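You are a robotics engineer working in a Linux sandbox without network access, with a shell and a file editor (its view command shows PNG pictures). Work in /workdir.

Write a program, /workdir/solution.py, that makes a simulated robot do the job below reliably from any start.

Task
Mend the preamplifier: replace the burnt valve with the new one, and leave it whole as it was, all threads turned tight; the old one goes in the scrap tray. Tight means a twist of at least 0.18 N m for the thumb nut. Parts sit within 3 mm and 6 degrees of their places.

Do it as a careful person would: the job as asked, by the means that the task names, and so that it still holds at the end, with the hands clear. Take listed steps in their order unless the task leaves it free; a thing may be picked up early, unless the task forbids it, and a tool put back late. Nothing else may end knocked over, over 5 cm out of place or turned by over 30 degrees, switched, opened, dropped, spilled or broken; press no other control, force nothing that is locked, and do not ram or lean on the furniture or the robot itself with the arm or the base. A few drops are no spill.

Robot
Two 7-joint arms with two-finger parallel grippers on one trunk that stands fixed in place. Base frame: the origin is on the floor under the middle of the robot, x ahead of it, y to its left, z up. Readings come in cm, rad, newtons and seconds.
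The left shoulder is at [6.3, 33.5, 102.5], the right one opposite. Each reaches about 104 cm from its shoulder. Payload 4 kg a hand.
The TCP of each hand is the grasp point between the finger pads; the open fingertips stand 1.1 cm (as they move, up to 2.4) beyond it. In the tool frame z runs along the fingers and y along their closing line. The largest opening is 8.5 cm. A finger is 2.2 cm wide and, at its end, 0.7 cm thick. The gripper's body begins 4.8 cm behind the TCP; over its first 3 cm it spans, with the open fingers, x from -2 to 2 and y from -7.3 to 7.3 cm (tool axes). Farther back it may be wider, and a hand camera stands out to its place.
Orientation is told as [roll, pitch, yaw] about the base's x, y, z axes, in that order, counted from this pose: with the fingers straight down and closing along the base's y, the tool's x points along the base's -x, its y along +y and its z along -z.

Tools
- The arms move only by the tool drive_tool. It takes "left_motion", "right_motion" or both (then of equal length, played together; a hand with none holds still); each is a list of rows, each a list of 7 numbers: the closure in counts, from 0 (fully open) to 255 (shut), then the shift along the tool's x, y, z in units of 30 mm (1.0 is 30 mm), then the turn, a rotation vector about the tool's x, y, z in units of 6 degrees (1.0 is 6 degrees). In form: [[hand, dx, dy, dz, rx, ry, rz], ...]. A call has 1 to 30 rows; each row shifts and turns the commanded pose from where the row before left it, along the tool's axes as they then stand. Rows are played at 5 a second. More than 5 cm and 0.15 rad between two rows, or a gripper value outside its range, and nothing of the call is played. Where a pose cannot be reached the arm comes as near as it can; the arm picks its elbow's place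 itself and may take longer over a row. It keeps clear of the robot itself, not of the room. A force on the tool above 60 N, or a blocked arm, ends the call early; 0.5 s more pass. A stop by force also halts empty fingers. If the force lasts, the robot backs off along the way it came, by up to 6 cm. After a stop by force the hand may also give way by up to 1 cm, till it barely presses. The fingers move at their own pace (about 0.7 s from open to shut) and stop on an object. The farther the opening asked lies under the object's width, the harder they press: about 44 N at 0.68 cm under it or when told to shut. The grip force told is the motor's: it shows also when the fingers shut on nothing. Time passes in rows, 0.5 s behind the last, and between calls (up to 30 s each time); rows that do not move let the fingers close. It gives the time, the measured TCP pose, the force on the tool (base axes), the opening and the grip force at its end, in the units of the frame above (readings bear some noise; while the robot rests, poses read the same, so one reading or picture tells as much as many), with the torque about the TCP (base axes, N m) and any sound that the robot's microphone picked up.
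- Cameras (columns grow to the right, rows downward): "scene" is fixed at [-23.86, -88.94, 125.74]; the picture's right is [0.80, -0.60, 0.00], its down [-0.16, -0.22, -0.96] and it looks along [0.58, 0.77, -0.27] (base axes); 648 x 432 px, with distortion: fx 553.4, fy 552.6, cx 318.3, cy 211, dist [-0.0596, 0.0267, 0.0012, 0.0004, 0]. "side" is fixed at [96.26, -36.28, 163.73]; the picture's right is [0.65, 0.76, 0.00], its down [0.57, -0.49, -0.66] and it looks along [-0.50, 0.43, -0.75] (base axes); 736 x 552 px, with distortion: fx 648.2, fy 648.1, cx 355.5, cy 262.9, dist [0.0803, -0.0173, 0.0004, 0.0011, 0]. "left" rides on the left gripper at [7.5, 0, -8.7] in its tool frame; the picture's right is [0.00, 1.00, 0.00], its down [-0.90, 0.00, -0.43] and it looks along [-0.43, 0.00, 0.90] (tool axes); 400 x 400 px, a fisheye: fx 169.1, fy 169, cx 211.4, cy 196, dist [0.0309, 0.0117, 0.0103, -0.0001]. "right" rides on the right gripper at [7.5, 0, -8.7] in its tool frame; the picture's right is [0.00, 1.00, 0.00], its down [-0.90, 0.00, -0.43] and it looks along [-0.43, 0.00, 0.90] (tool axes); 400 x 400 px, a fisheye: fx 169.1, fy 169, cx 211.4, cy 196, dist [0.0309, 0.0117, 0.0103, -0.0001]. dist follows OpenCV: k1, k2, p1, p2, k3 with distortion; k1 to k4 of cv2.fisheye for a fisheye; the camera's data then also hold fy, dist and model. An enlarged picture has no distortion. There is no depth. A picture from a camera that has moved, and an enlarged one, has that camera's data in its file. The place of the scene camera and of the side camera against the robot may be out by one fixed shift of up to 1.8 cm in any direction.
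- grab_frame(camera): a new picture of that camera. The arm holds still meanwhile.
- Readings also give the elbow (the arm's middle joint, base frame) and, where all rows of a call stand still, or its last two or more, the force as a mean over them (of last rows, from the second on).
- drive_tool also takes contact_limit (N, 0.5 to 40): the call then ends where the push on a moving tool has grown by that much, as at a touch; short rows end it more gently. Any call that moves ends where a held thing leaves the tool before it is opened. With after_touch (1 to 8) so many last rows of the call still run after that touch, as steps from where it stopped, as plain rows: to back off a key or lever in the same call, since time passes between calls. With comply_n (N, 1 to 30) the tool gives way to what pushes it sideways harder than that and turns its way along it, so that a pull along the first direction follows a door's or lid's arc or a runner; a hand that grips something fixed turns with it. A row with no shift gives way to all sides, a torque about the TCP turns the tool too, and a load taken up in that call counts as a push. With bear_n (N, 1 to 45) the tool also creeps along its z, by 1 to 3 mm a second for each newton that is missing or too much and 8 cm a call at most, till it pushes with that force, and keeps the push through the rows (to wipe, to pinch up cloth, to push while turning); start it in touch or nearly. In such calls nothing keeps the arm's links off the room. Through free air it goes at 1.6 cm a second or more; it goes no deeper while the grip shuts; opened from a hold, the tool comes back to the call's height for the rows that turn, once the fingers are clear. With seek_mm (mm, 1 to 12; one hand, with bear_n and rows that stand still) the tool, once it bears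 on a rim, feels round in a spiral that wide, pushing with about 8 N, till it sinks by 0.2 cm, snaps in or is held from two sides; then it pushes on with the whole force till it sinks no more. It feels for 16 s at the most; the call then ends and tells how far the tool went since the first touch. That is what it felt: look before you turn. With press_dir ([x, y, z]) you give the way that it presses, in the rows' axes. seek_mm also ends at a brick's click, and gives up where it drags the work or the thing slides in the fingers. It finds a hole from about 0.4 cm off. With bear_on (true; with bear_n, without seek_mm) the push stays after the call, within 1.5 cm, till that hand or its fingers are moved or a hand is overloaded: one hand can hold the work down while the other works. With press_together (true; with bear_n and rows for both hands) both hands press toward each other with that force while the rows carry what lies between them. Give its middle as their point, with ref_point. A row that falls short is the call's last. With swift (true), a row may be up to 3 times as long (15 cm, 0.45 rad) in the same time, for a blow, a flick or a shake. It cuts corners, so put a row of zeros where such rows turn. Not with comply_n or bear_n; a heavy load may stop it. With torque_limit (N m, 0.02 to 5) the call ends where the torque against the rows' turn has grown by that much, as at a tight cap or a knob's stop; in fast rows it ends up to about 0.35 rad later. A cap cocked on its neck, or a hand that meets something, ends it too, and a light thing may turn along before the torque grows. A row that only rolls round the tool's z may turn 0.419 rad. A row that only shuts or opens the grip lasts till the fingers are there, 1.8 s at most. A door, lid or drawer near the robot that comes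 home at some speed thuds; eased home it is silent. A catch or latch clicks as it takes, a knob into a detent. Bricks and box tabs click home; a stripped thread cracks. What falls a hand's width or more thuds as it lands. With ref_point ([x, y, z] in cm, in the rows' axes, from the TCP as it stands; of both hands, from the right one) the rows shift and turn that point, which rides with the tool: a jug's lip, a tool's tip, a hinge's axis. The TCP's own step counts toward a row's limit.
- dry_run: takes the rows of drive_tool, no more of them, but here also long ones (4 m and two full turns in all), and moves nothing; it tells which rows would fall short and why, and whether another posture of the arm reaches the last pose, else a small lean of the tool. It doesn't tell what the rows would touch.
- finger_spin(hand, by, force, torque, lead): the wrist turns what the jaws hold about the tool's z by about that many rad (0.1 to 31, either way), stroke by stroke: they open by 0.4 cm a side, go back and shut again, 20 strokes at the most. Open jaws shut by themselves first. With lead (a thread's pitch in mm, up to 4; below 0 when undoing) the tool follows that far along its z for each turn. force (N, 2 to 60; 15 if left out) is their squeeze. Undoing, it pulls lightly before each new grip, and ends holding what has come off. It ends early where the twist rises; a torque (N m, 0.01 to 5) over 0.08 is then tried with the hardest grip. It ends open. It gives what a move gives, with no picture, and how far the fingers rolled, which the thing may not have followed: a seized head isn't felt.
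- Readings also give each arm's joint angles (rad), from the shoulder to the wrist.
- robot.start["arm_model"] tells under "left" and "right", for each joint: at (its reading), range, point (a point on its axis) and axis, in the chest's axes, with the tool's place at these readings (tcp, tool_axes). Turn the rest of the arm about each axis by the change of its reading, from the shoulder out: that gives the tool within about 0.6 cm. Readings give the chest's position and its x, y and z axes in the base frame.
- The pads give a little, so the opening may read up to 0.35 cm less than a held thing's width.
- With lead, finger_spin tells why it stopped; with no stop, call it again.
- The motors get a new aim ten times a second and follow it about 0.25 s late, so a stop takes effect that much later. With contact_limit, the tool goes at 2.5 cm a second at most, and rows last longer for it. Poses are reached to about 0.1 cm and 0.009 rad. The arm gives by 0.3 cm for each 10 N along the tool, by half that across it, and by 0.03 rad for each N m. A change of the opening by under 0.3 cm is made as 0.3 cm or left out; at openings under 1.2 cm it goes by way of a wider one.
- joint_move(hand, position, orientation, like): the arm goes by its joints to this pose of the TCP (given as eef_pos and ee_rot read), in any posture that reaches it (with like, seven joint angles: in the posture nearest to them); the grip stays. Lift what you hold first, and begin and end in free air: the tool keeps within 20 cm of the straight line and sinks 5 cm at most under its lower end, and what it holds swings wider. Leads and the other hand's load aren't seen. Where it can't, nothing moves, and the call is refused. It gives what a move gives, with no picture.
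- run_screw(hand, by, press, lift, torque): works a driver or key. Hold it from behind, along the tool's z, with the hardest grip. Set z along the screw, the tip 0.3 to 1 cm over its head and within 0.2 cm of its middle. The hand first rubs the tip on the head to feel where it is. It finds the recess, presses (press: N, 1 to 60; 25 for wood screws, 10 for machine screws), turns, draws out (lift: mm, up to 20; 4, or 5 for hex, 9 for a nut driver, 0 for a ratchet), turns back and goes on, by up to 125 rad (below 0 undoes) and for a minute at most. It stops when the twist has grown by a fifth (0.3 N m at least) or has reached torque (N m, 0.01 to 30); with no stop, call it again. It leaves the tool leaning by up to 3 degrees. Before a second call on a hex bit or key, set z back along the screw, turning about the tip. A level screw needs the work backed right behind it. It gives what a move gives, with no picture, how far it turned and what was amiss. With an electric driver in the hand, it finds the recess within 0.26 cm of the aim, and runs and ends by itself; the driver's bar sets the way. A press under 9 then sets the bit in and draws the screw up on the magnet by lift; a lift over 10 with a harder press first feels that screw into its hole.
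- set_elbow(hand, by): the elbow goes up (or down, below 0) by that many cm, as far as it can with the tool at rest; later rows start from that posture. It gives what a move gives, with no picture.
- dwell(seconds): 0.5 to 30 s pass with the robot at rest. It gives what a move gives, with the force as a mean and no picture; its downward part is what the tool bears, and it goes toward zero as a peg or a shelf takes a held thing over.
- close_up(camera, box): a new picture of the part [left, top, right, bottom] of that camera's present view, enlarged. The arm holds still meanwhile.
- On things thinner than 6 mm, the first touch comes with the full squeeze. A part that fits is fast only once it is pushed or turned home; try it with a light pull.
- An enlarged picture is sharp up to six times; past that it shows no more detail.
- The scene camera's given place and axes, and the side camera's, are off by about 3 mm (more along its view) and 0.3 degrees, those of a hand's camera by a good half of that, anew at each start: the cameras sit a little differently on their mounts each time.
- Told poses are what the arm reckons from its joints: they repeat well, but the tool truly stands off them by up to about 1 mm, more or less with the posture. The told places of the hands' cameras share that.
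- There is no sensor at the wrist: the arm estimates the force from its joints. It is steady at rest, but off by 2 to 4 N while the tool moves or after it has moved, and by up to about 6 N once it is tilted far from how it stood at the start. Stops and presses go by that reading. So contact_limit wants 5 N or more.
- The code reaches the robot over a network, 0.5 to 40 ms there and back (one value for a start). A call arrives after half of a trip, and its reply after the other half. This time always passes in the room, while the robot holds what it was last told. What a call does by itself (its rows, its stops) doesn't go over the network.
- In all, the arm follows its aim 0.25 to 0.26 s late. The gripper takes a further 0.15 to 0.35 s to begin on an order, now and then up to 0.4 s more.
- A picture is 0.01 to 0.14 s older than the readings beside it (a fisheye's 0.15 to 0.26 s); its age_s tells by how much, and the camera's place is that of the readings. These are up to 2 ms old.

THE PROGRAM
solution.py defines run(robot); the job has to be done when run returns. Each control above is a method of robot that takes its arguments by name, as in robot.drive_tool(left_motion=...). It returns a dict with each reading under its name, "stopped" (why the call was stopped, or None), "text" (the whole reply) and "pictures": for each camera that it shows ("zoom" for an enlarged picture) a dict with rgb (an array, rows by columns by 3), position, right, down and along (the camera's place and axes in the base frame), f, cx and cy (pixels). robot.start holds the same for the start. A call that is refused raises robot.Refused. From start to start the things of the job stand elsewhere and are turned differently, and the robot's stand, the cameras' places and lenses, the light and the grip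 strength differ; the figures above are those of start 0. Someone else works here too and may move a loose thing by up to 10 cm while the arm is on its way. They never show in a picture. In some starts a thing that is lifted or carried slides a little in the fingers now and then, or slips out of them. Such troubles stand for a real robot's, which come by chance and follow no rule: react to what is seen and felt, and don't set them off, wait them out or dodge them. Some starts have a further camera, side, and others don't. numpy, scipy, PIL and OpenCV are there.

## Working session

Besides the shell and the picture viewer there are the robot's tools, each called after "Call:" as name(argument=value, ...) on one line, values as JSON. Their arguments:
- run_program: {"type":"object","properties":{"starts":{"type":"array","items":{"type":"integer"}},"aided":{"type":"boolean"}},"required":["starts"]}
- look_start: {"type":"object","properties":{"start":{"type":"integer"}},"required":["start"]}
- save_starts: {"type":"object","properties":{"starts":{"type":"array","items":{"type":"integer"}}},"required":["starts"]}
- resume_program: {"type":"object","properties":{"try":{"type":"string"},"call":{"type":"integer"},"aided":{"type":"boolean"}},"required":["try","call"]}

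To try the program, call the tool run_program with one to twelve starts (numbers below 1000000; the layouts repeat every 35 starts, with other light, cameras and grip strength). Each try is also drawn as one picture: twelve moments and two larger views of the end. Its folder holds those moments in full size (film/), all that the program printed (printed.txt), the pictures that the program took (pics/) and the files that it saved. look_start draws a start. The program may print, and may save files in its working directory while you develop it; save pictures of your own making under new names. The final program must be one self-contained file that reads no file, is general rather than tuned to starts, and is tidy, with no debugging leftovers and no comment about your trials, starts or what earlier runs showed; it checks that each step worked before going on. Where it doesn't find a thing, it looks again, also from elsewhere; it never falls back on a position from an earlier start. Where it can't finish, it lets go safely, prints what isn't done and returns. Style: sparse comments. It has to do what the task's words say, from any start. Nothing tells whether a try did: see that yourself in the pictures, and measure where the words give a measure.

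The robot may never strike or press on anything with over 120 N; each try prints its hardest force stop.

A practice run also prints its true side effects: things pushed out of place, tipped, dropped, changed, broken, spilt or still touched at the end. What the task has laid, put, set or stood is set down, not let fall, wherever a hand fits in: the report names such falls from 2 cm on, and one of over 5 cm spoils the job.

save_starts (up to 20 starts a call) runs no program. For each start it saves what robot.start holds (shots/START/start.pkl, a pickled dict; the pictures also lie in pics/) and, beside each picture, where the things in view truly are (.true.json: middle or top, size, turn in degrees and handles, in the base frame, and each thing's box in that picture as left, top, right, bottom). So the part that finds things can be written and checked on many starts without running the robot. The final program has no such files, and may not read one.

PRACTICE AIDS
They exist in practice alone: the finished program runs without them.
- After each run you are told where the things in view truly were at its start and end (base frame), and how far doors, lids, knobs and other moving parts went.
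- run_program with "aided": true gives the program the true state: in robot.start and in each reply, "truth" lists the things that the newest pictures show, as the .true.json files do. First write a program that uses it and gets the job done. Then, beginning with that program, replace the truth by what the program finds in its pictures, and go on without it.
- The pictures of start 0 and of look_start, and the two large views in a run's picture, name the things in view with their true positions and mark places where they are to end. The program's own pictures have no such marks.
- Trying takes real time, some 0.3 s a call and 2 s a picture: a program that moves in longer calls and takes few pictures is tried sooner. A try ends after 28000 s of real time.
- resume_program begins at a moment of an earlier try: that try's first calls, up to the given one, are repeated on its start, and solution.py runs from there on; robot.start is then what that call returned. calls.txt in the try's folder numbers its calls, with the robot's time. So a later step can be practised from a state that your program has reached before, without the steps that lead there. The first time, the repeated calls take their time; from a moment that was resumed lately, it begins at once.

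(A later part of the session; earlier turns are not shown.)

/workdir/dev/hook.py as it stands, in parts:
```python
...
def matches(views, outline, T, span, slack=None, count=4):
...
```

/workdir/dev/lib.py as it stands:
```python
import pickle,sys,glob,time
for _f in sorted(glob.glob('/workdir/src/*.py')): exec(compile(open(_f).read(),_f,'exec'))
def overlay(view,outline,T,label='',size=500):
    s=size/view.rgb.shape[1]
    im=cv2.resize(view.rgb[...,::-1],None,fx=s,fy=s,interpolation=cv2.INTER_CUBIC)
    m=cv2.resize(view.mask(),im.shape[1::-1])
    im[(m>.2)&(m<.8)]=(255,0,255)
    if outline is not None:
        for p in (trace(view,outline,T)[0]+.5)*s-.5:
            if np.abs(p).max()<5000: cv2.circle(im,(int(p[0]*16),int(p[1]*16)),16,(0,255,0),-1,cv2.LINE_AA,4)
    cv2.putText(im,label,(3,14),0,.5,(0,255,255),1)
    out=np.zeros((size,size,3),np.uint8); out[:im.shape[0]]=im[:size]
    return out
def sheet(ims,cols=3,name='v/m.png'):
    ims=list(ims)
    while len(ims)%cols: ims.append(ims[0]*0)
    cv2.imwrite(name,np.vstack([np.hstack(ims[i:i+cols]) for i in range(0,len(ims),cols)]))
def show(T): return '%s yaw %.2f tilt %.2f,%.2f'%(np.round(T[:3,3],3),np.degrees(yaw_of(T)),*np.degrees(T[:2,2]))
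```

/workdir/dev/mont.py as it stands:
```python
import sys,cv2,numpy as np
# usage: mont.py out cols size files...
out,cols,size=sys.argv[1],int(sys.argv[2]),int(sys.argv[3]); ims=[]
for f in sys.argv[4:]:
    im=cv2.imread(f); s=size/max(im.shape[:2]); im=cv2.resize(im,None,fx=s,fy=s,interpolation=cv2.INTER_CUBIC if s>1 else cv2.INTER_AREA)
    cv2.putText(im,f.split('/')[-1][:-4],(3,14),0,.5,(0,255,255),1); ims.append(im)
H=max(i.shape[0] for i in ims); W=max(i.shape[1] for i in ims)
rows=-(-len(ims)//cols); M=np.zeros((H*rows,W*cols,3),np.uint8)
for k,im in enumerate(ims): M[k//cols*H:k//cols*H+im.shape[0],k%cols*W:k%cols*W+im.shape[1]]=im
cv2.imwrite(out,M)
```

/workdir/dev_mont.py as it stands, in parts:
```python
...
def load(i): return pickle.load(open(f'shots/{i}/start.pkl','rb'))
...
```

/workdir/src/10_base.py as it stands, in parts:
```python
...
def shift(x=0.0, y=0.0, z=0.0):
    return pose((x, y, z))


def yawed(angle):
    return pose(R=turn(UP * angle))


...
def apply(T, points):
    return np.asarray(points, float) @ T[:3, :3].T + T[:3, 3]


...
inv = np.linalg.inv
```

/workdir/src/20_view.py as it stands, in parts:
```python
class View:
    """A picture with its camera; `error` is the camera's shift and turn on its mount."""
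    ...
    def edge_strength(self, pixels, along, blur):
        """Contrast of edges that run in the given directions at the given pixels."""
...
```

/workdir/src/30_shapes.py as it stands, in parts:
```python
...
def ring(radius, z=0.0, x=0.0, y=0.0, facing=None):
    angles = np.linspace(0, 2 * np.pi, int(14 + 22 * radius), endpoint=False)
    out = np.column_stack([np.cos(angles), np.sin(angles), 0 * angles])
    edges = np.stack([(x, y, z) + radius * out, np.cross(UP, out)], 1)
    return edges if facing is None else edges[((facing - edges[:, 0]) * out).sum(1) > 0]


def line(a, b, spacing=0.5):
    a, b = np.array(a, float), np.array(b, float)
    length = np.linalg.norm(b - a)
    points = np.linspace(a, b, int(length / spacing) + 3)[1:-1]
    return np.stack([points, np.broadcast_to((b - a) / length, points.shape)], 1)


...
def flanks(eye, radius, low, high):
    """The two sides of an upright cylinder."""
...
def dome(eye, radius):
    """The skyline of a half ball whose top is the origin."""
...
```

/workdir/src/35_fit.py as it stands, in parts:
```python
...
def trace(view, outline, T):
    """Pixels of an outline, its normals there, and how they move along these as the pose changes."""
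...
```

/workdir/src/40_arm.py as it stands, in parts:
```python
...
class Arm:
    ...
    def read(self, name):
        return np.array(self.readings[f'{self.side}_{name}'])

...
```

View /workdir/v/m.png

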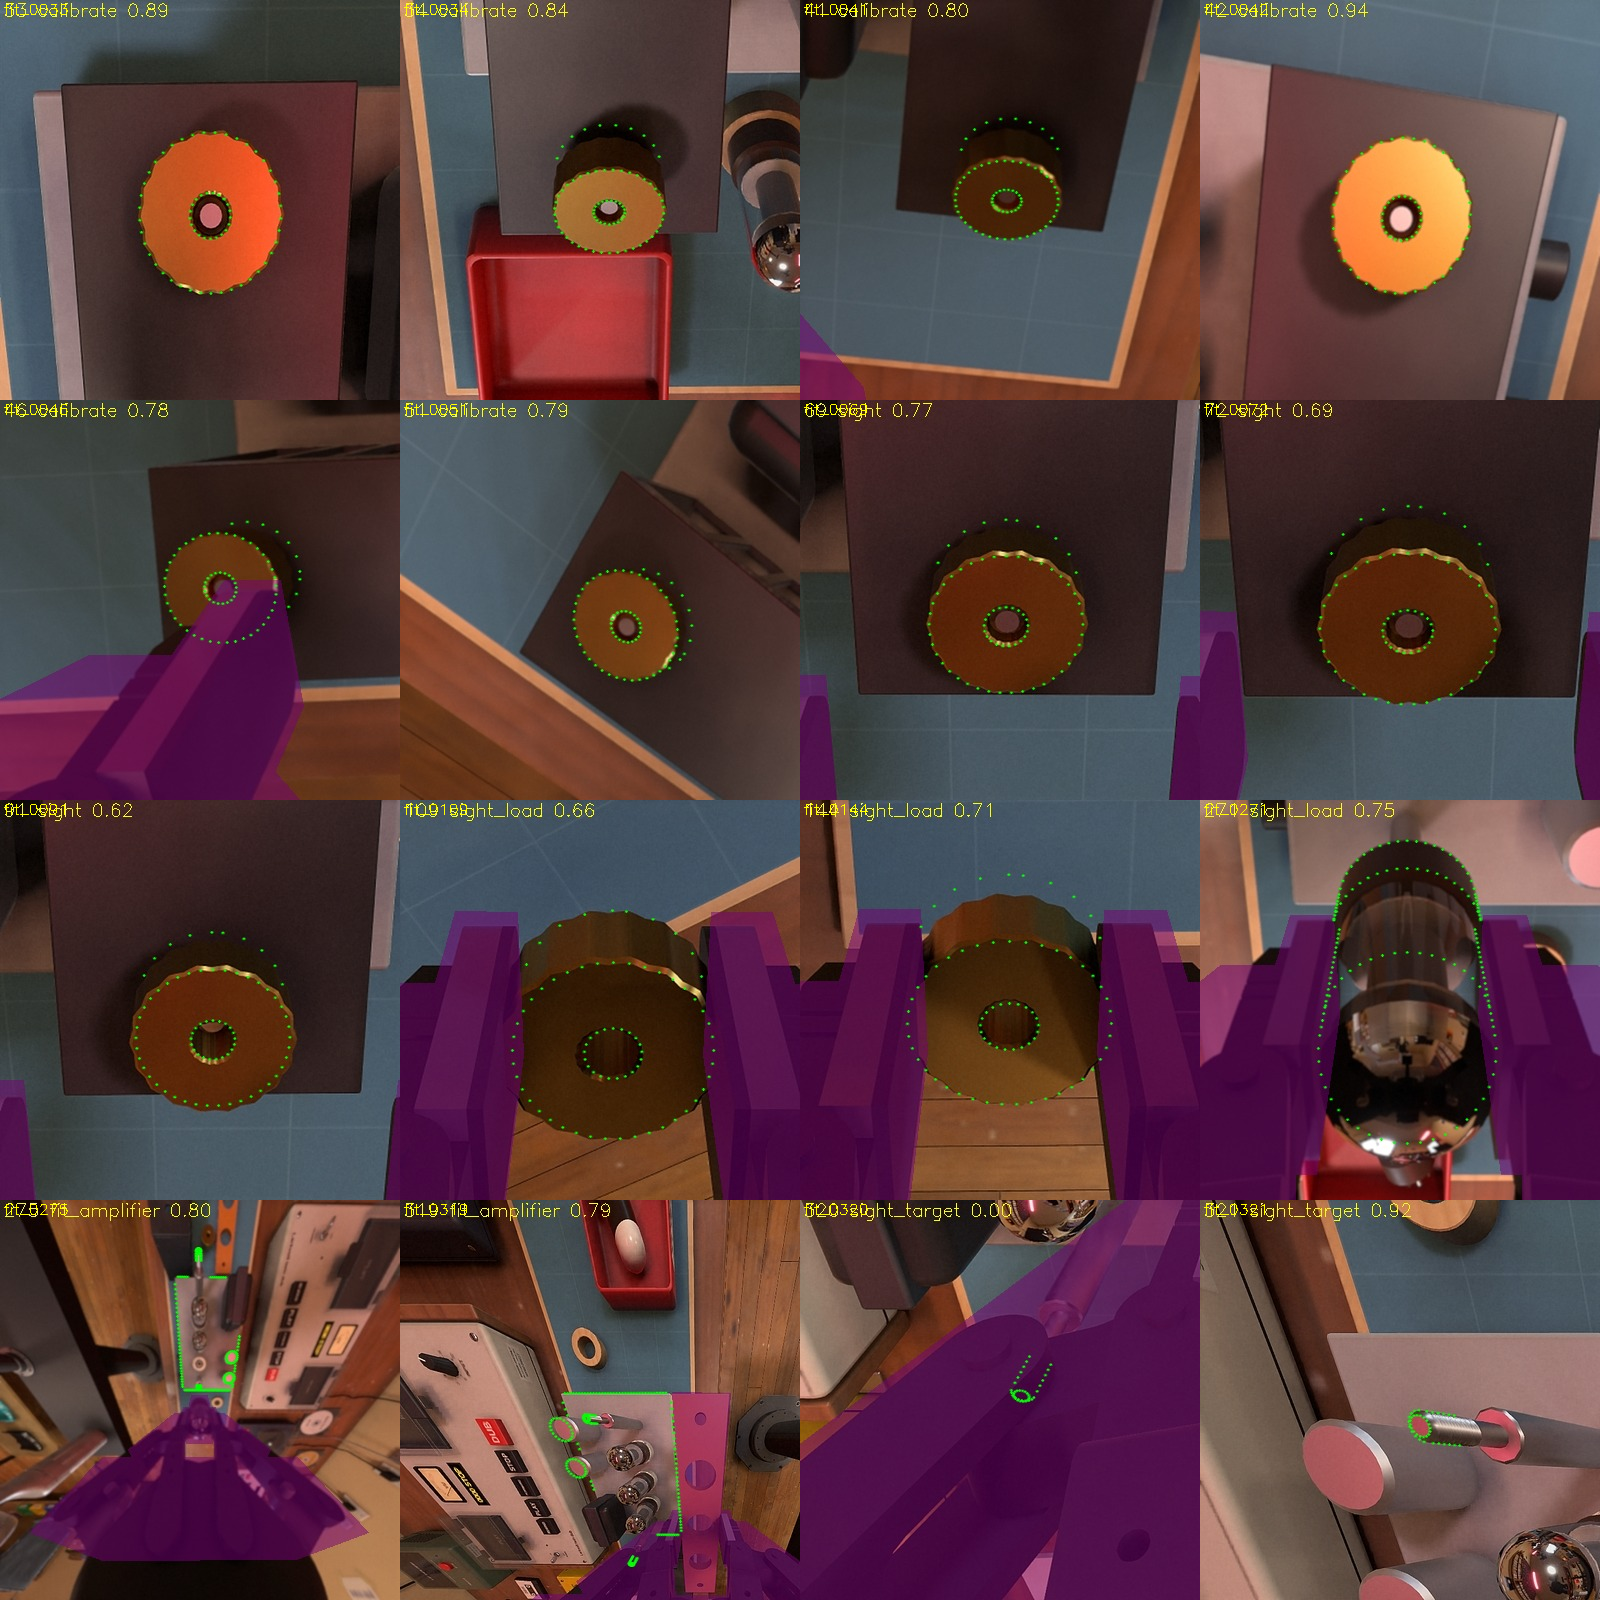

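```bash
cd /workdir; cat >> dev/lib.py <<'E'
def unpack(p): return {**p,'rgb':cv2.imdecode(p['rgb'],1)}
class Run:
    def __init__(s,name):
        s.log=pickle.load(open(f'/workdir/runs/{name}/log.pkl','rb')); s.fits=pickle.load(open(f'/workdir/runs/{name}/fits.pkl','rb')); s.by={f['n']:f for f in s.fits}
    def view(s,n,error=None):
        f=s.by[n]; p=list(s.log[n][2]['pictures'].values())[0]
        return View(unpack(p),f['error'] if error is None else error,f['cover'])
    def truth(s,n,name): return [t for t in s.log[n][2].get('truth') or [] if t['name']==name and 'centre' in t]
def score(v,edges,T,blur=1.0):
    px,nr,_=trace(v,lambda e:edges,T)
    return np.log1p(v.edge_strength(px[None],nr[None,:,::-1]*(1,-1),blur)/.03).mean()
def peaks(xs,ys,k=3):
    ys=np.array(ys); i=[j for j in range(1,len(ys)-1) if ys[j]>ys[j-1] and ys[j]>=ys[j+1]]; i.sort(key=lambda j:-ys[j])
    return ' '.join('%.2f(%.1f)'%(xs[j],ys[j]) for j in i[:k])
E
cat > dev/t9.py <<'E'
exec(open('dev/lib.py').read())
r=Run('019_start0')
print('valves')
for n in (216,220,252,256):
    v=r.view(n); T=r.by[n]['F'].copy(); T[:3,3]=[54.97,.15,88.87] if n<250 else [61.3,-12.8,84.75]; eye=apply(inv(T),v.eye)
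    zs=np.arange(-7.5,-1,.02)
    print(n,'r1.55',peaks(zs,[score(v,ring(1.55,z,facing=eye),T) for z in zs],5),'| r1.4',peaks(zs,[score(v,ring(1.4,z,facing=eye),T) for z in zs],5))
    rs=np.arange(1.1,1.7,.01); print('   dome r',peaks(rs,[score(v,dome(eye,q),T) for q in rs]),'flank',peaks(rs,[score(v,flanks(eye,q,-5,-1.5),T) for q in rs]))
print('nuts')
for n in (69,72,121,124,385,109,144):
    v=r.view(n); T=r.by[n]['P']; eye=apply(inv(T),v.eye)
    zs=np.arange(-2,-.4,.02); rs=np.arange(1.1,1.45,.005); hs=np.arange(.25,.5,.005)
    print(n,'low',peaks(zs,[score(v,ring(1.27,z,facing=eye),T,1.5) for z in zs],2),'| near',peaks(rs,[score(v,ring(q,facing=eye),T,1.5) for q in rs],2),'| far',peaks(rs,[score(v,ring(q,facing=-eye),T,1.5) for q in rs],2),
      '| hole near',peaks(hs,[score(v,ring(q,facing=eye),T) for q in hs],2),'far',peaks(hs,[score(v,ring(q,facing=-eye),T) for q in hs],2))
print('caps')
for n in (6,210,275,319,361):
  if n in r.by:
    v=r.view(n); T=r.by[n]['F'].copy()
    T=shift(54.95,4.66,76.85)@yawed(np.radians(-89.9)) if n>10 else T
    for x in (3,7.5):
        F,s=matches([v],lambda e:ring(1.2),T@shift(x,7.2,9),(.4,.4,0,0,0,0))[0]; rs=np.arange(1,1.6,.01)
        print(n,np.round((inv(T)@F)[:3,3],2),round(s,2),peaks(rs,[score(v,ring(q),F) for q in rs],2))
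    ys=np.arange(-.6,.6,.02)
    print('   front',peaks(ys-5,[score(v,line((-11,y-5,4),(11,y-5,4)),T) for y in ys],2),'back',peaks(ys+10,[score(v,line((-11,y+10,4),(11,y+10,4)),T) for y in ys],2),'right',peaks(ys+12,[score(v,line((y+12,-4,4),(y+12,9,4)),T) for y in ys],2),'left',peaks(ys-12,[score(v,line((y-12,-4,4),(y-12,9,4)),T) for y in ys],2))
E
python dev/t9.py;  cd runs/019_start0; python ../../dev/mont.py ../../v/m.png 4 400 fit_0{210,216,220,234,238,252,256,282,329,361,371,385}.jpg
```

```text
valves
216 r1.55 -5.10(2.4) -4.38(2.0) -4.44(2.0) -4.12(2.0) -4.20(1.9) | r1.4 -1.94(2.9) -4.68(2.4) -5.02(2.1) -7.18(1.5) -5.86(1.3)
   dome r 1.45(1.7) 1.55(1.2) 1.32(1.0) flank 1.40(2.4) 1.49(1.1) 1.26(0.8)
220 r1.55 -5.18(1.9) -1.58(1.7) -6.46(1.4) -4.38(1.4) -4.50(1.3) | r1.4 -1.98(2.9) -4.78(1.8) -5.04(1.7) -4.34(1.1) -4.42(1.1)
   dome r 1.41(1.4) 1.36(1.2) 1.60(1.1) flank 1.40(1.9) 1.26(0.9) 1.49(0.7)
252 r1.55 -4.38(2.5) -5.16(2.4) -6.50(2.0) -3.38(1.8) -3.46(1.7) | r1.4 -5.16(2.7) -5.86(2.1) -5.96(2.1) -7.30(2.0) -3.96(2.0)
   dome r 1.42(2.6) 1.23(2.1) 1.20(2.0) flank 1.38(2.4) 1.53(1.2) 1.16(1.2)
256 r1.55 -4.54(2.1) -6.48(2.1) -5.14(2.0) -3.74(1.6) -5.82(0.7) | r1.4 -5.02(2.6) -4.74(2.0) -4.12(1.9) -7.02(1.9) -1.24(1.5)
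   dome r 1.46(2.2) 1.49(2.1) 1.34(1.7) flank 1.39(2.0) 1.25(1.4)
nuts
69 low -1.26(1.6) -0.64(0.9) | near 1.35(2.8) 1.27(2.5) | far 1.27(2.8) 1.36(1.4) | hole near 0.37(2.1) 0.41(1.9) far 0.29(2.5) 0.36(2.2)
72 low -1.14(1.6) -1.18(1.6) | near 1.34(2.8) 1.26(2.4) | far 1.25(2.8) 1.22(2.6) | hole near 0.38(2.0) 0.27(1.5) far 0.29(2.4) 0.38(2.0)
121 low -1.16(1.7) -1.30(1.5) | near 1.34(2.9) 1.26(2.3) | far 1.26(2.8) 1.41(0.3) | hole near 0.39(2.4) 0.27(2.1) far 0.30(2.8) 0.39(2.0)
124 low -1.16(1.8) -0.50(0.9) | near 1.35(2.8) 1.26(2.4) | far 1.25(2.7) 1.43(0.2) | hole near 0.40(2.1) 0.41(2.1) far 0.29(2.7) 0.38(1.9)
385 low -1.42(1.6) | near 1.29(3.2) | far 1.28(3.3) | hole near 0.34(3.2) far 0.32(3.0)
109 low -1.60(1.9) -0.50(0.7) | near 1.26(1.5) 1.35(1.4) | far 1.27(1.6) 1.32(1.3) | hole near 0.37(1.6) 0.32(1.0) far 0.31(1.5) 0.35(1.2)
144 low -1.02(2.2) -0.54(0.3) | near 1.27(1.4) 1.26(1.3) | far 1.25(1.5) 1.23(1.4) | hole near 0.40(2.0) 0.41(1.9) far 0.37(2.7) 0.28(1.6)
caps
210 [3.08 6.97 9.  ] 0.99 1.17(2.6) 1.39(1.7)
210 [7.47 6.97 9.  ] 0.99 1.17(2.6) 1.37(1.5)
   front -4.98(2.9) back 9.90(1.9) 10.26(1.9) right 11.96(2.9) 12.52(0.1) left -11.94(1.8) -12.56(0.2)
275 [2.94 6.82 9.  ] 0.97 1.29(2.5)
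275 [7.23 6.85 9.  ] 0.96 1.23(2.0)
   front -5.18(2.6) back 10.22(2.1) right 12.00(2.6) left -12.24(1.6) -12.14(1.6)
319 [3.08 6.79 9.  ] 0.97 1.17(2.4) 1.19(2.4)
319 [7.46 6.76 9.  ] 0.97 1.16(2.4) 1.19(2.4)
   front -4.98(2.0) back 9.96(1.5) 10.54(0.8) right 11.92(2.7) left -12.02(0.6) -11.76(0.5)
361 [2.99 6.85 9.  ] 0.98 1.19(2.8) 1.55(1.1)
361 [7.41 6.86 9.  ] 0.98 1.20(2.8) 1.46(1.0)
   front  back 9.88(1.5) right 11.88(1.7) 12.24(0.2) left -12.36(0.2)
```

View /workdir/v/m.png

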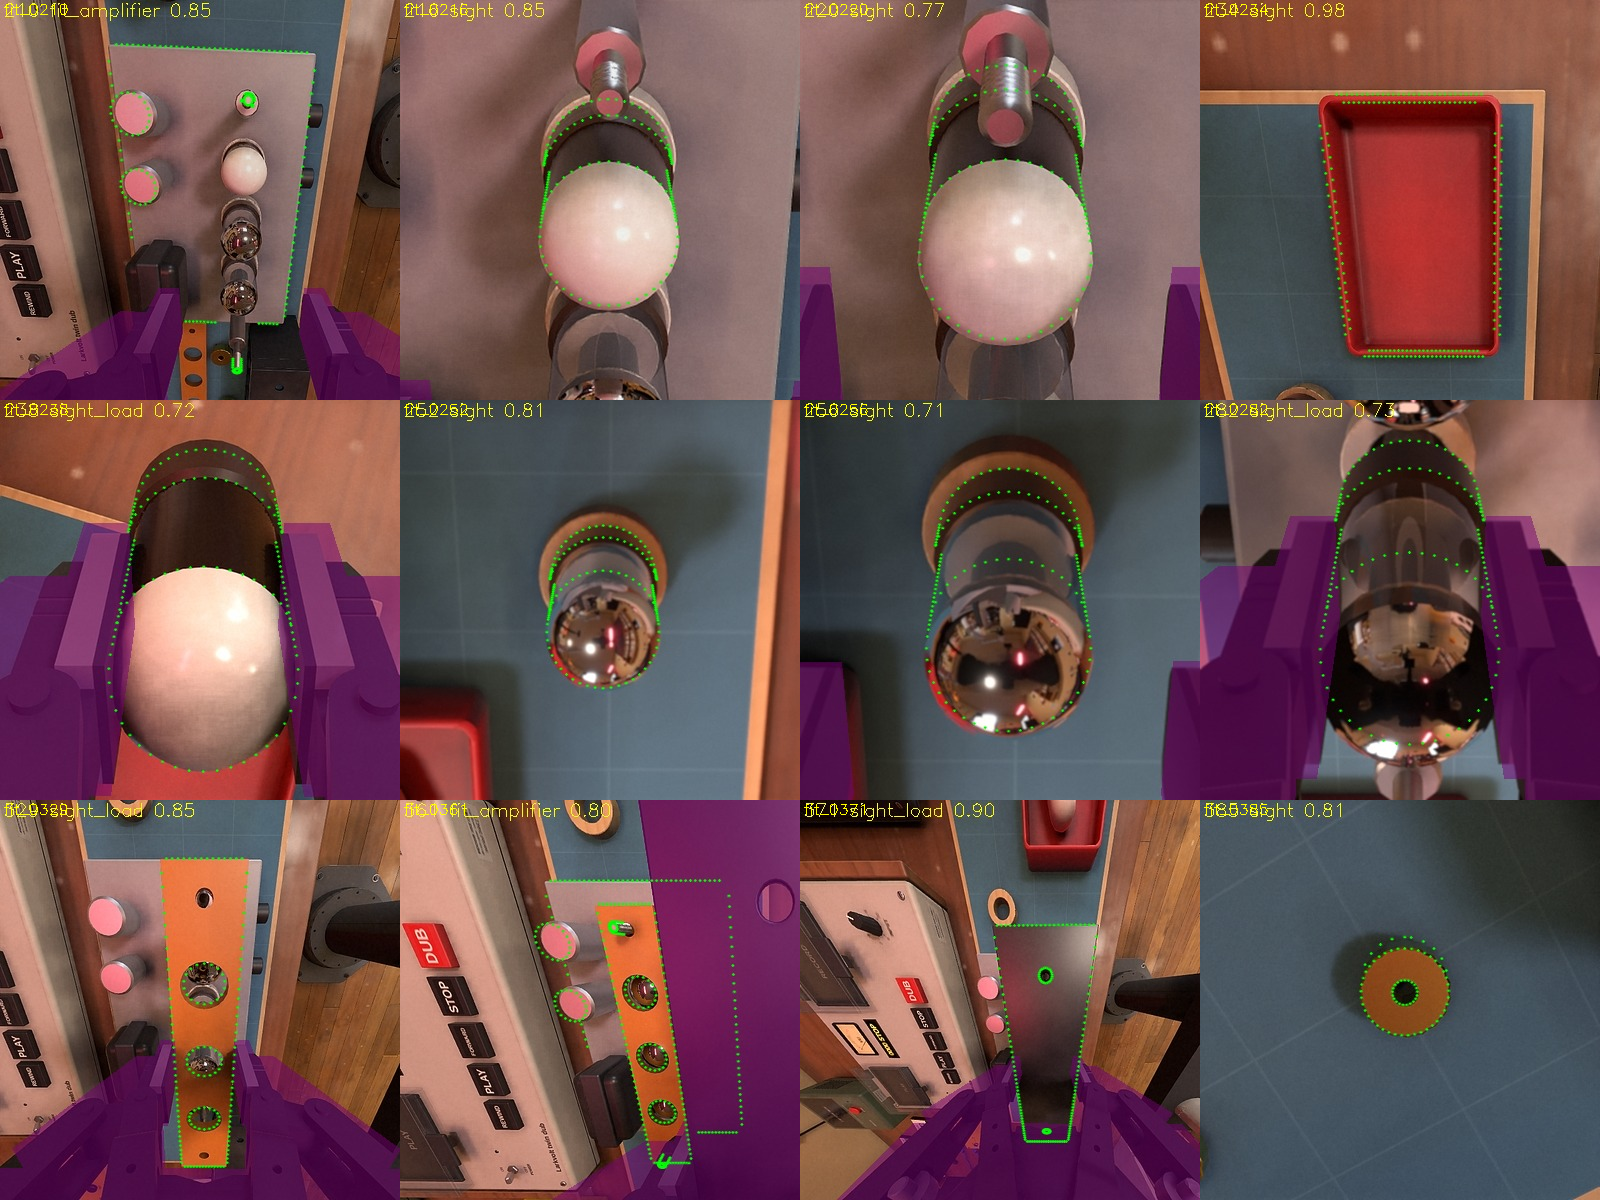

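```bash
cd /workdir && ls && wc -l src/* && cat src/10_base.py src/20_view.py src/30_shapes.py src/35_fit.py
```

```text
__pycache__
build.sh
dev
dev_list.py
dev_mont.py
pics
runs
shots
solution.py
src
start0
v
   98 src/10_base.py
   75 src/20_view.py
  103 src/30_shapes.py
   80 src/35_fit.py
  174 src/40_arm.py
   26 src/45_board.py
  218 src/50_bench.py
  303 src/60_job.py
 1077 total
"""Replace the preamplifier's burnt valve. Lengths are in cm, angles in rad, poses are 4x4 matrices."""
import functools
import itertools

import cv2
import numpy as np
from scipy.ndimage import maximum_filter
from scipy.optimize import least_squares
from scipy.spatial.transform import Rotation

# The amplifier's frame lies on the mat midway between the studs: x to the right, y away from the robot.
# A part's frame lies at the middle of its top.
STUD_X, SOCKET_X, BOARD_Y = 8.2, (-4.5, 0.0, 4.5), 1.9
DECK_TOP, SOCKET_TOP, VALVE_TOP, BAR_TOP, CAGE_TOP, STUD_TOP, NUT_TOP = 4.0, 5.3, 12.0, 12.5, 12.95, 14.4, 14.55
UPPER_ARM, FOREARM, HAND_LENGTH, FULL_OPENING = 42.1, 31.45, 30.95, 8.53

CAMERA_AXES = ('right', 'down', 'along')
HEADINGS = np.radians(np.arange(0, 360, 30))
UP = np.array([0.0, 0.0, 1.0])
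DOWN = np.diag([-1.0, 1.0, -1.0])


class Trouble(Exception):
    """A step did not work."""


class Dropped(Trouble):
    """A held part left the fingers."""


def turn(vector):
    return cv2.Rodrigues(np.asarray(vector, float))[0]


def turn_of(R):
    return Rotation.from_matrix(R).as_rotvec()


def wrap(angle):
    return (angle + np.pi) % (2 * np.pi) - np.pi


def pose(p=(0, 0, 0), R=None):
    T = np.eye(4)
    T[:3, 3] = p
    if R is not None:
        T[:3, :3] = R
    return T


def shift(x=0.0, y=0.0, z=0.0):
    return pose((x, y, z))


def yawed(angle):
    return pose(R=turn(UP * angle))


def pitched(angle):
    return pose(R=turn((0, angle, 0)))


def yaw_of(T):
    return np.arctan2(T[1, 0] - T[0, 1], T[0, 0] + T[1, 1])


def apply(T, points):
    return np.asarray(points, float) @ T[:3, :3].T + T[:3, 3]


def gap(A, B):
    """Distance and angle between two poses."""
    return np.linalg.norm(A[:3, 3] - B[:3, 3]), np.linalg.norm(turn_of(A[:3, :3].T @ B[:3, :3]))


def lifted(T, height):
    return shift(z=height) @ T


def level(T):
    return pose(T[:3, 3]) @ yawed(yaw_of(T))


def tilt_of(T):
    return np.arccos(np.clip(T[2, 2], -1, 1))


def hand(heading, lean=0.0):
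    """A downward tool with its camera toward `heading` and its wrist leaning the other way."""
    return yawed(heading) @ pose(R=np.diag([1.0, -1.0, -1.0])) @ pitched(lean)


def block(xs, ys, zs):
    return np.array(list(itertools.product(xs, ys, zs)), float)


inv = np.linalg.inv


class View:
    """A picture with its camera; `error` is the camera's shift and turn on its mount."""

    def __init__(self, picture, error=np.zeros(6), cover=()):
        self.picture, self.rgb, self.cover = picture, picture['rgb'], list(cover)
        axes = np.array([picture[k] for k in CAMERA_AXES], float)
        self.eye = picture['position'] + error[:3] @ axes
        self.axes = turn(error[3:]) @ axes
        self.tensors, self.clear = {}, None

    def project(self, points):
        pic = self.picture
        d = (points - self.eye) @ self.axes.T
        side = np.hypot(d[..., 0], d[..., 1]) + 1e-9
        if pic.get('model') == 'fisheye':
            angle = np.arctan2(side, d[..., 2])
            radius = angle * np.polyval([*pic['dist'][::-1], 1], np.minimum(angle, 1.4) ** 2)
        else:
            radius = side / np.maximum(d[..., 2], 1e-3)
            if 'dist' in pic:
                radius = radius * np.polyval([*pic['dist'][1::-1], 1], np.minimum(radius, 1.5) ** 2)
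        return d[..., :2] * (radius / side)[..., None] * (pic['f'], pic.get('fy', pic['f'])) + (pic['cx'], pic['cy'])

    def ray(self, pixel):
        """Direction of a pixel in an enlarged picture."""
        pic = self.picture
        d = np.array([pixel[0] - pic['cx'], pixel[1] - pic['cy'], pic['f']]) @ self.axes
        return d / np.linalg.norm(d)

    @staticmethod
    def sample(image, pixels):
        return cv2.remap(image, pixels.astype(np.float32), None, cv2.INTER_LINEAR)

    def mask(self):
        """1 where the picture shows the room, 0 where the hand is in the way."""
        if self.clear is None:
            self.clear = np.ones(self.rgb.shape[:2], np.float32)
            for corners in self.cover:
                hull = cv2.convexHull(np.clip(self.project(corners), -2e4, 2e4).astype(np.int32))
                cv2.fillConvexPoly(self.clear, hull, 0)
        return self.clear

    def colours(self, points):
        """Colours at an (n, m, 3) array of points, and whether these are in sight."""
        pixels = self.project(points)
        return self.sample(self.rgb.astype(np.float32), pixels), self.sample(self.mask(), pixels) > 0.9

    def edge_strength(self, pixels, along, blur):
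        """Contrast of edges that run in the given directions at the given pixels."""
        if blur not in self.tensors:
            r, g, b = np.log(cv2.GaussianBlur(self.rgb.astype(np.float32), (0, 0), blur) + 20).transpose(2, 0, 1)
            channels = np.dstack([(r + g + b) / 3, 0.8 * (r - b), 0.8 * (r - g)])
            gx, gy = (cv2.Scharr(channels, -1, *d, scale=2.5 * blur / 32) for d in ((1, 0), (0, 1)))
            tensor = np.dstack([(gx * gx).sum(2), (gx * gy).sum(2), (gy * gy).sum(2)])
            self.tensors[blur] = tensor * self.mask()[..., None]
        xx, xy, yy = self.sample(self.tensors[blur], pixels).transpose(2, 0, 1)
        tx, ty = (along / (np.linalg.norm(along, axis=-1, keepdims=True) + 1e-9)).transpose(2, 0, 1)
        lengthwise = np.maximum(xx * tx * tx + 2 * xy * tx * ty + yy * ty * ty, 0)
        return np.maximum(np.sqrt(np.maximum(xx + yy - lengthwise, 0)) - np.sqrt(lengthwise), 0)


def blueness(rgb):
    r, g, b = np.moveaxis(rgb, -1, 0)
    return np.clip((np.minimum(g, b) - r) / (g + 15) / 0.08, 0, 1) * (b < 1.7 * g)


def redness(rgb):
    r, g, b = np.moveaxis(rgb, -1, 0)
    return np.clip(((r - np.maximum(g, b)) / (r + 15) - 0.5) / 0.12, 0, 1) * (g < 1.3 * b + 5)


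def plane(frame, xs, ys, z=0.0):
    return apply(frame, np.stack([*np.meshgrid(xs, ys), np.full((len(ys), len(xs)), z)], -1))



# An outline is an array of edge points, each with the edge's direction, as seen from `eye` in the thing's frame.
def ring(radius, z=0.0, x=0.0, y=0.0, facing=None):
    angles = np.linspace(0, 2 * np.pi, int(14 + 22 * radius), endpoint=False)
    out = np.column_stack([np.cos(angles), np.sin(angles), 0 * angles])
    edges = np.stack([(x, y, z) + radius * out, np.cross(UP, out)], 1)
    return edges if facing is None else edges[((facing - edges[:, 0]) * out).sum(1) > 0]


def line(a, b, spacing=0.5):
    a, b = np.array(a, float), np.array(b, float)
    length = np.linalg.norm(b - a)
    points = np.linspace(a, b, int(length / spacing) + 3)[1:-1]
    return np.stack([points, np.broadcast_to((b - a) / length, points.shape)], 1)


def rectangle(width, depth, z=0.0, y=0.0, spacing=0.5, corner=0.0):
    w, d, c = width / 2, depth / 2, corner
    return np.vstack([line((c - w, y + s * d, z), (w - c, y + s * d, z), spacing) for s in (-1, 1)]
                     + [line((s * w, y + c - d, z), (s * w, y + d - c, z), spacing / 2) for s in (-1, 1)])


def flanks(eye, radius, low, high):
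    """The two sides of an upright cylinder."""
    distance = np.hypot(*eye[:2])
    if distance < 1.5 * radius:
        return np.zeros((0, 2, 3))
    angles = np.arctan2(eye[1], eye[0]) + np.array([-1, 1]) * np.arccos(radius / distance)
    feet = radius * np.column_stack([np.cos(angles), np.sin(angles)])
    return np.vstack([line((*foot, low), (*foot, high), 0.2) for foot in feet])


def dome(eye, radius):
    """The skyline of a half ball whose top is the origin."""
    sight = eye + radius * UP
    distance = np.linalg.norm(sight)
    R = Rotation.align_vectors([sight], [UP])[0].as_matrix()
    edges = ring(radius * np.sqrt(1 - (radius / distance) ** 2), radius ** 2 / distance) @ R.T
    edges[:, 0] -= radius * UP
    return edges[edges[:, 0, 2] > -radius]


def nut_outline(eye):
    return np.vstack([ring(1.26), ring(0.36), ring(1.28, -1.55, facing=eye)[::2]])


def cage_outline(eye):
    return np.vstack([rectangle(21, 5.6), ring(0.4, x=-STUD_X), ring(0.4, x=STUD_X)])


def bar_outline(eye):
    return np.vstack([rectangle(19, 3.4)] + [ring(1.0, x=x)[::2] for x in SOCKET_X])


def valve_outline(eye):
    return np.vstack([dome(eye, 1.4), ring(1.4, -2.0, facing=eye), flanks(eye, 1.4, -5.0, -1.4),
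                      ring(1.55, -5.0, facing=eye), ring(1.55, -6.5, facing=eye), flanks(eye, 1.55, -6.5, -5.0)])


def socket_outline(eye):
    return np.vstack([ring(radius) for radius in (1.68, 1.04, 0.68, 0.46)])


def stud_outline(eye):
    return np.vstack([ring(0.2), ring(0.3, -0.1, facing=-eye), flanks(eye, 0.3, -1.3, -0.1)])


def tray_outline(eye):
    return np.vstack([rectangle(11.5, 8.5, corner=0.7), rectangle(10.9, 7.9, corner=0.7)])


def chassis_outline(eye):
    return np.vstack([rectangle(24, 15, DECK_TOP, 2.5, 0.8, 0.3)] + [ring(1.2, 9.0, x, 7.2)[::2] for x in (3.0, 7.5)])


def board_outline(eye):
    return rectangle(66.6, 18.6, y=BOARD_Y, spacing=1.5)


def moved(outline, T):
    """The outline of a thing that stands at T."""
    def placed(eye):
        edges = outline(apply(inv(T), eye)) @ T[:3, :3].T
        edges[:, 0] += T[:3, 3]
        return edges
    return placed


def joined(*outlines):
    return lambda eye: np.vstack([outline(eye) for outline in outlines])


def behind(outline, boxes):
    """What is left of an outline behind boxes, each given by its lowest and highest corner."""
    def visible(eye):
        edges = outline(eye)
        for corners in boxes:
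            crossings = (np.array(corners)[:, None] - eye) / (edges[:, 0] - eye + 1e-9)
            enter, leave = crossings.min(0).max(1), crossings.max(0).min(1)
            edges = edges[enter > np.minimum(leave, 0.97)]
        return edges
    return visible


def nudged(T, x):
    return T @ pose(x[:3], turn(x[3:]))


def trace(view, outline, T):
    """Pixels of an outline, its normals there, and how they move along these as the pose changes."""
    points, tangents = outline(apply(inv(T), view.eye)).transpose(1, 0, 2)
    steps = [tangents, *np.eye(3), *(np.cross(axis, points) for axis in np.eye(3))]
    pixels = view.project(apply(T, points))
    motion = (view.project(apply(T, np.array([points + 1e-3 * step for step in steps]))) - pixels) / 1e-3
    normals = motion[0, :, ::-1] * (1, -1) / (np.linalg.norm(motion[0], axis=1, keepdims=True) + 1e-9)
    return pixels, normals, (motion[1:] * normals).sum(2).T


def nearest_edges(view, pixels, normals, reach):
    """Offset and strength of the best edge across each outline point."""
    offsets = np.linspace(-reach, reach, 25)
    along = np.repeat(normals[:, None, ::-1] * (1, -1), len(offsets), 1)
    strength = view.edge_strength(pixels[:, None] + offsets[:, None] * normals[:, None], along, 1 + reach // 8)
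    before, here, after = strength[:, :-2], strength[:, 1:-1], strength[:, 2:]
    merit = np.log1p(here / 0.03) * (here > before) * (here >= after) * np.exp(-(offsets[1:-1] / reach) ** 2)
    at = np.arange(len(pixels)), merit.argmax(1)
    between = (after - before)[at] / (2 * (2 * here - before - after)[at] + 1e-9)
    return offsets[at[1] + 1] + np.clip(between, -1, 1) * reach / 12, here[at] * (merit[at] > 0)


def refine(views, outline, T, slack, reach=6.0, x=np.zeros(6)):
    """Pull an outline onto the pictures' edges; `slack` is how well T is known, in its own axes.

    Gives the pose and the share of the outline that lies on edges."""
    share = 0.0
    for reach in (reach, 0.7 * reach, 4.0, 3.0, 3.0, 3.0):
        found = []
        for view in views:
            pixels, normals, motion = trace(view, outline, nudged(T, x))
            seen = view.sample(view.mask(), pixels[None])[0] > 0.9
            found.append(np.column_stack([*nearest_edges(view, pixels, normals, reach), motion])[seen])
        found = np.vstack(found)
        if len(found) < 0.25 * len(pixels):
            return T, 0.0
        miss, firm, motion = found[:, 0], np.clip(found[:, 1] / 0.05 - 0.2, 0, 1), found[:, 2:]
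        step, prior = np.zeros(6), np.diag(1 / np.maximum(slack, 1e-6) ** 2)
        for _ in range(4):
            weight = firm * 60 / len(found) / (1 + ((miss - motion @ step) / (0.3 * reach)) ** 2)
            step = np.linalg.solve(motion.T * weight @ motion + prior, motion.T * weight @ miss - prior @ x)
        x = x + step
        share = np.sum(firm / (1 + ((miss - motion @ step) / 2) ** 4)) / max(len(found), 0.6 * len(pixels))
    return nudged(T, x), share


def search(view, outline, T, span, count):
    """The best matches on a grid of poses within `span` of T, and the grid's step in pixels."""
    extent = np.multiply(span, np.sqrt((trace(view, outline, T)[2] ** 2).mean(0)))
    step = 3.0
    while np.prod(2 * np.round(extent / step) + 1) > 40000:
        step *= 1.15
    sizes = 2 * np.round(extent / step).astype(int) + 1
    ticks = [np.linspace(-s, s, n) if n > 1 else [0.0] for s, n in zip(span, sizes)]
    shifts, turns = (np.array(list(itertools.product(*part))) for part in (ticks[:3], ticks[3:]))
    scores = np.zeros((len(shifts), len(turns)))
    for k, vector in enumerate(turns):
        edges = moved(outline, pose(R=turn(vector)))(apply(inv(T), view.eye))
        points, tangents = edges[np.linspace(0, len(edges) - 1, 70).astype(int)].transpose(1, 0, 2)
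        for part in np.array_split(np.arange(len(shifts)), len(shifts) // 5000 + 1):
            pixels, ahead = (view.project(apply(T, p + shifts[part, None])) for p in (points, points + 0.01 * tangents))
            strength = view.edge_strength(pixels, ahead - pixels, round(0.5 * step, 1))
            scores[part, k] = np.log1p(np.minimum(strength, 0.4) / 0.03).mean(1)
    peaks = scores * (scores == maximum_filter(scores.reshape(sizes), 3).reshape(scores.shape))
    best = zip(*np.unravel_index(np.argsort(-peaks, axis=None)[:count], peaks.shape))
    return [np.r_[shifts[i], turns[k]] for i, k in best if peaks[i, k] > 0], step


def matches(views, outline, T, span, slack=None, count=4):
    """Fitted poses within `span` of T with their shares, the best first."""
    slack = np.array(span if slack is None else slack, float)
    starts, step = search(views[0], outline, T, span, count)
    fits = [refine(views, outline, T, slack, max(5.0, 1.5 * step), x) for x in [np.zeros(6), *starts]]
    return sorted(fits, key=lambda fit: -fit[1])
```

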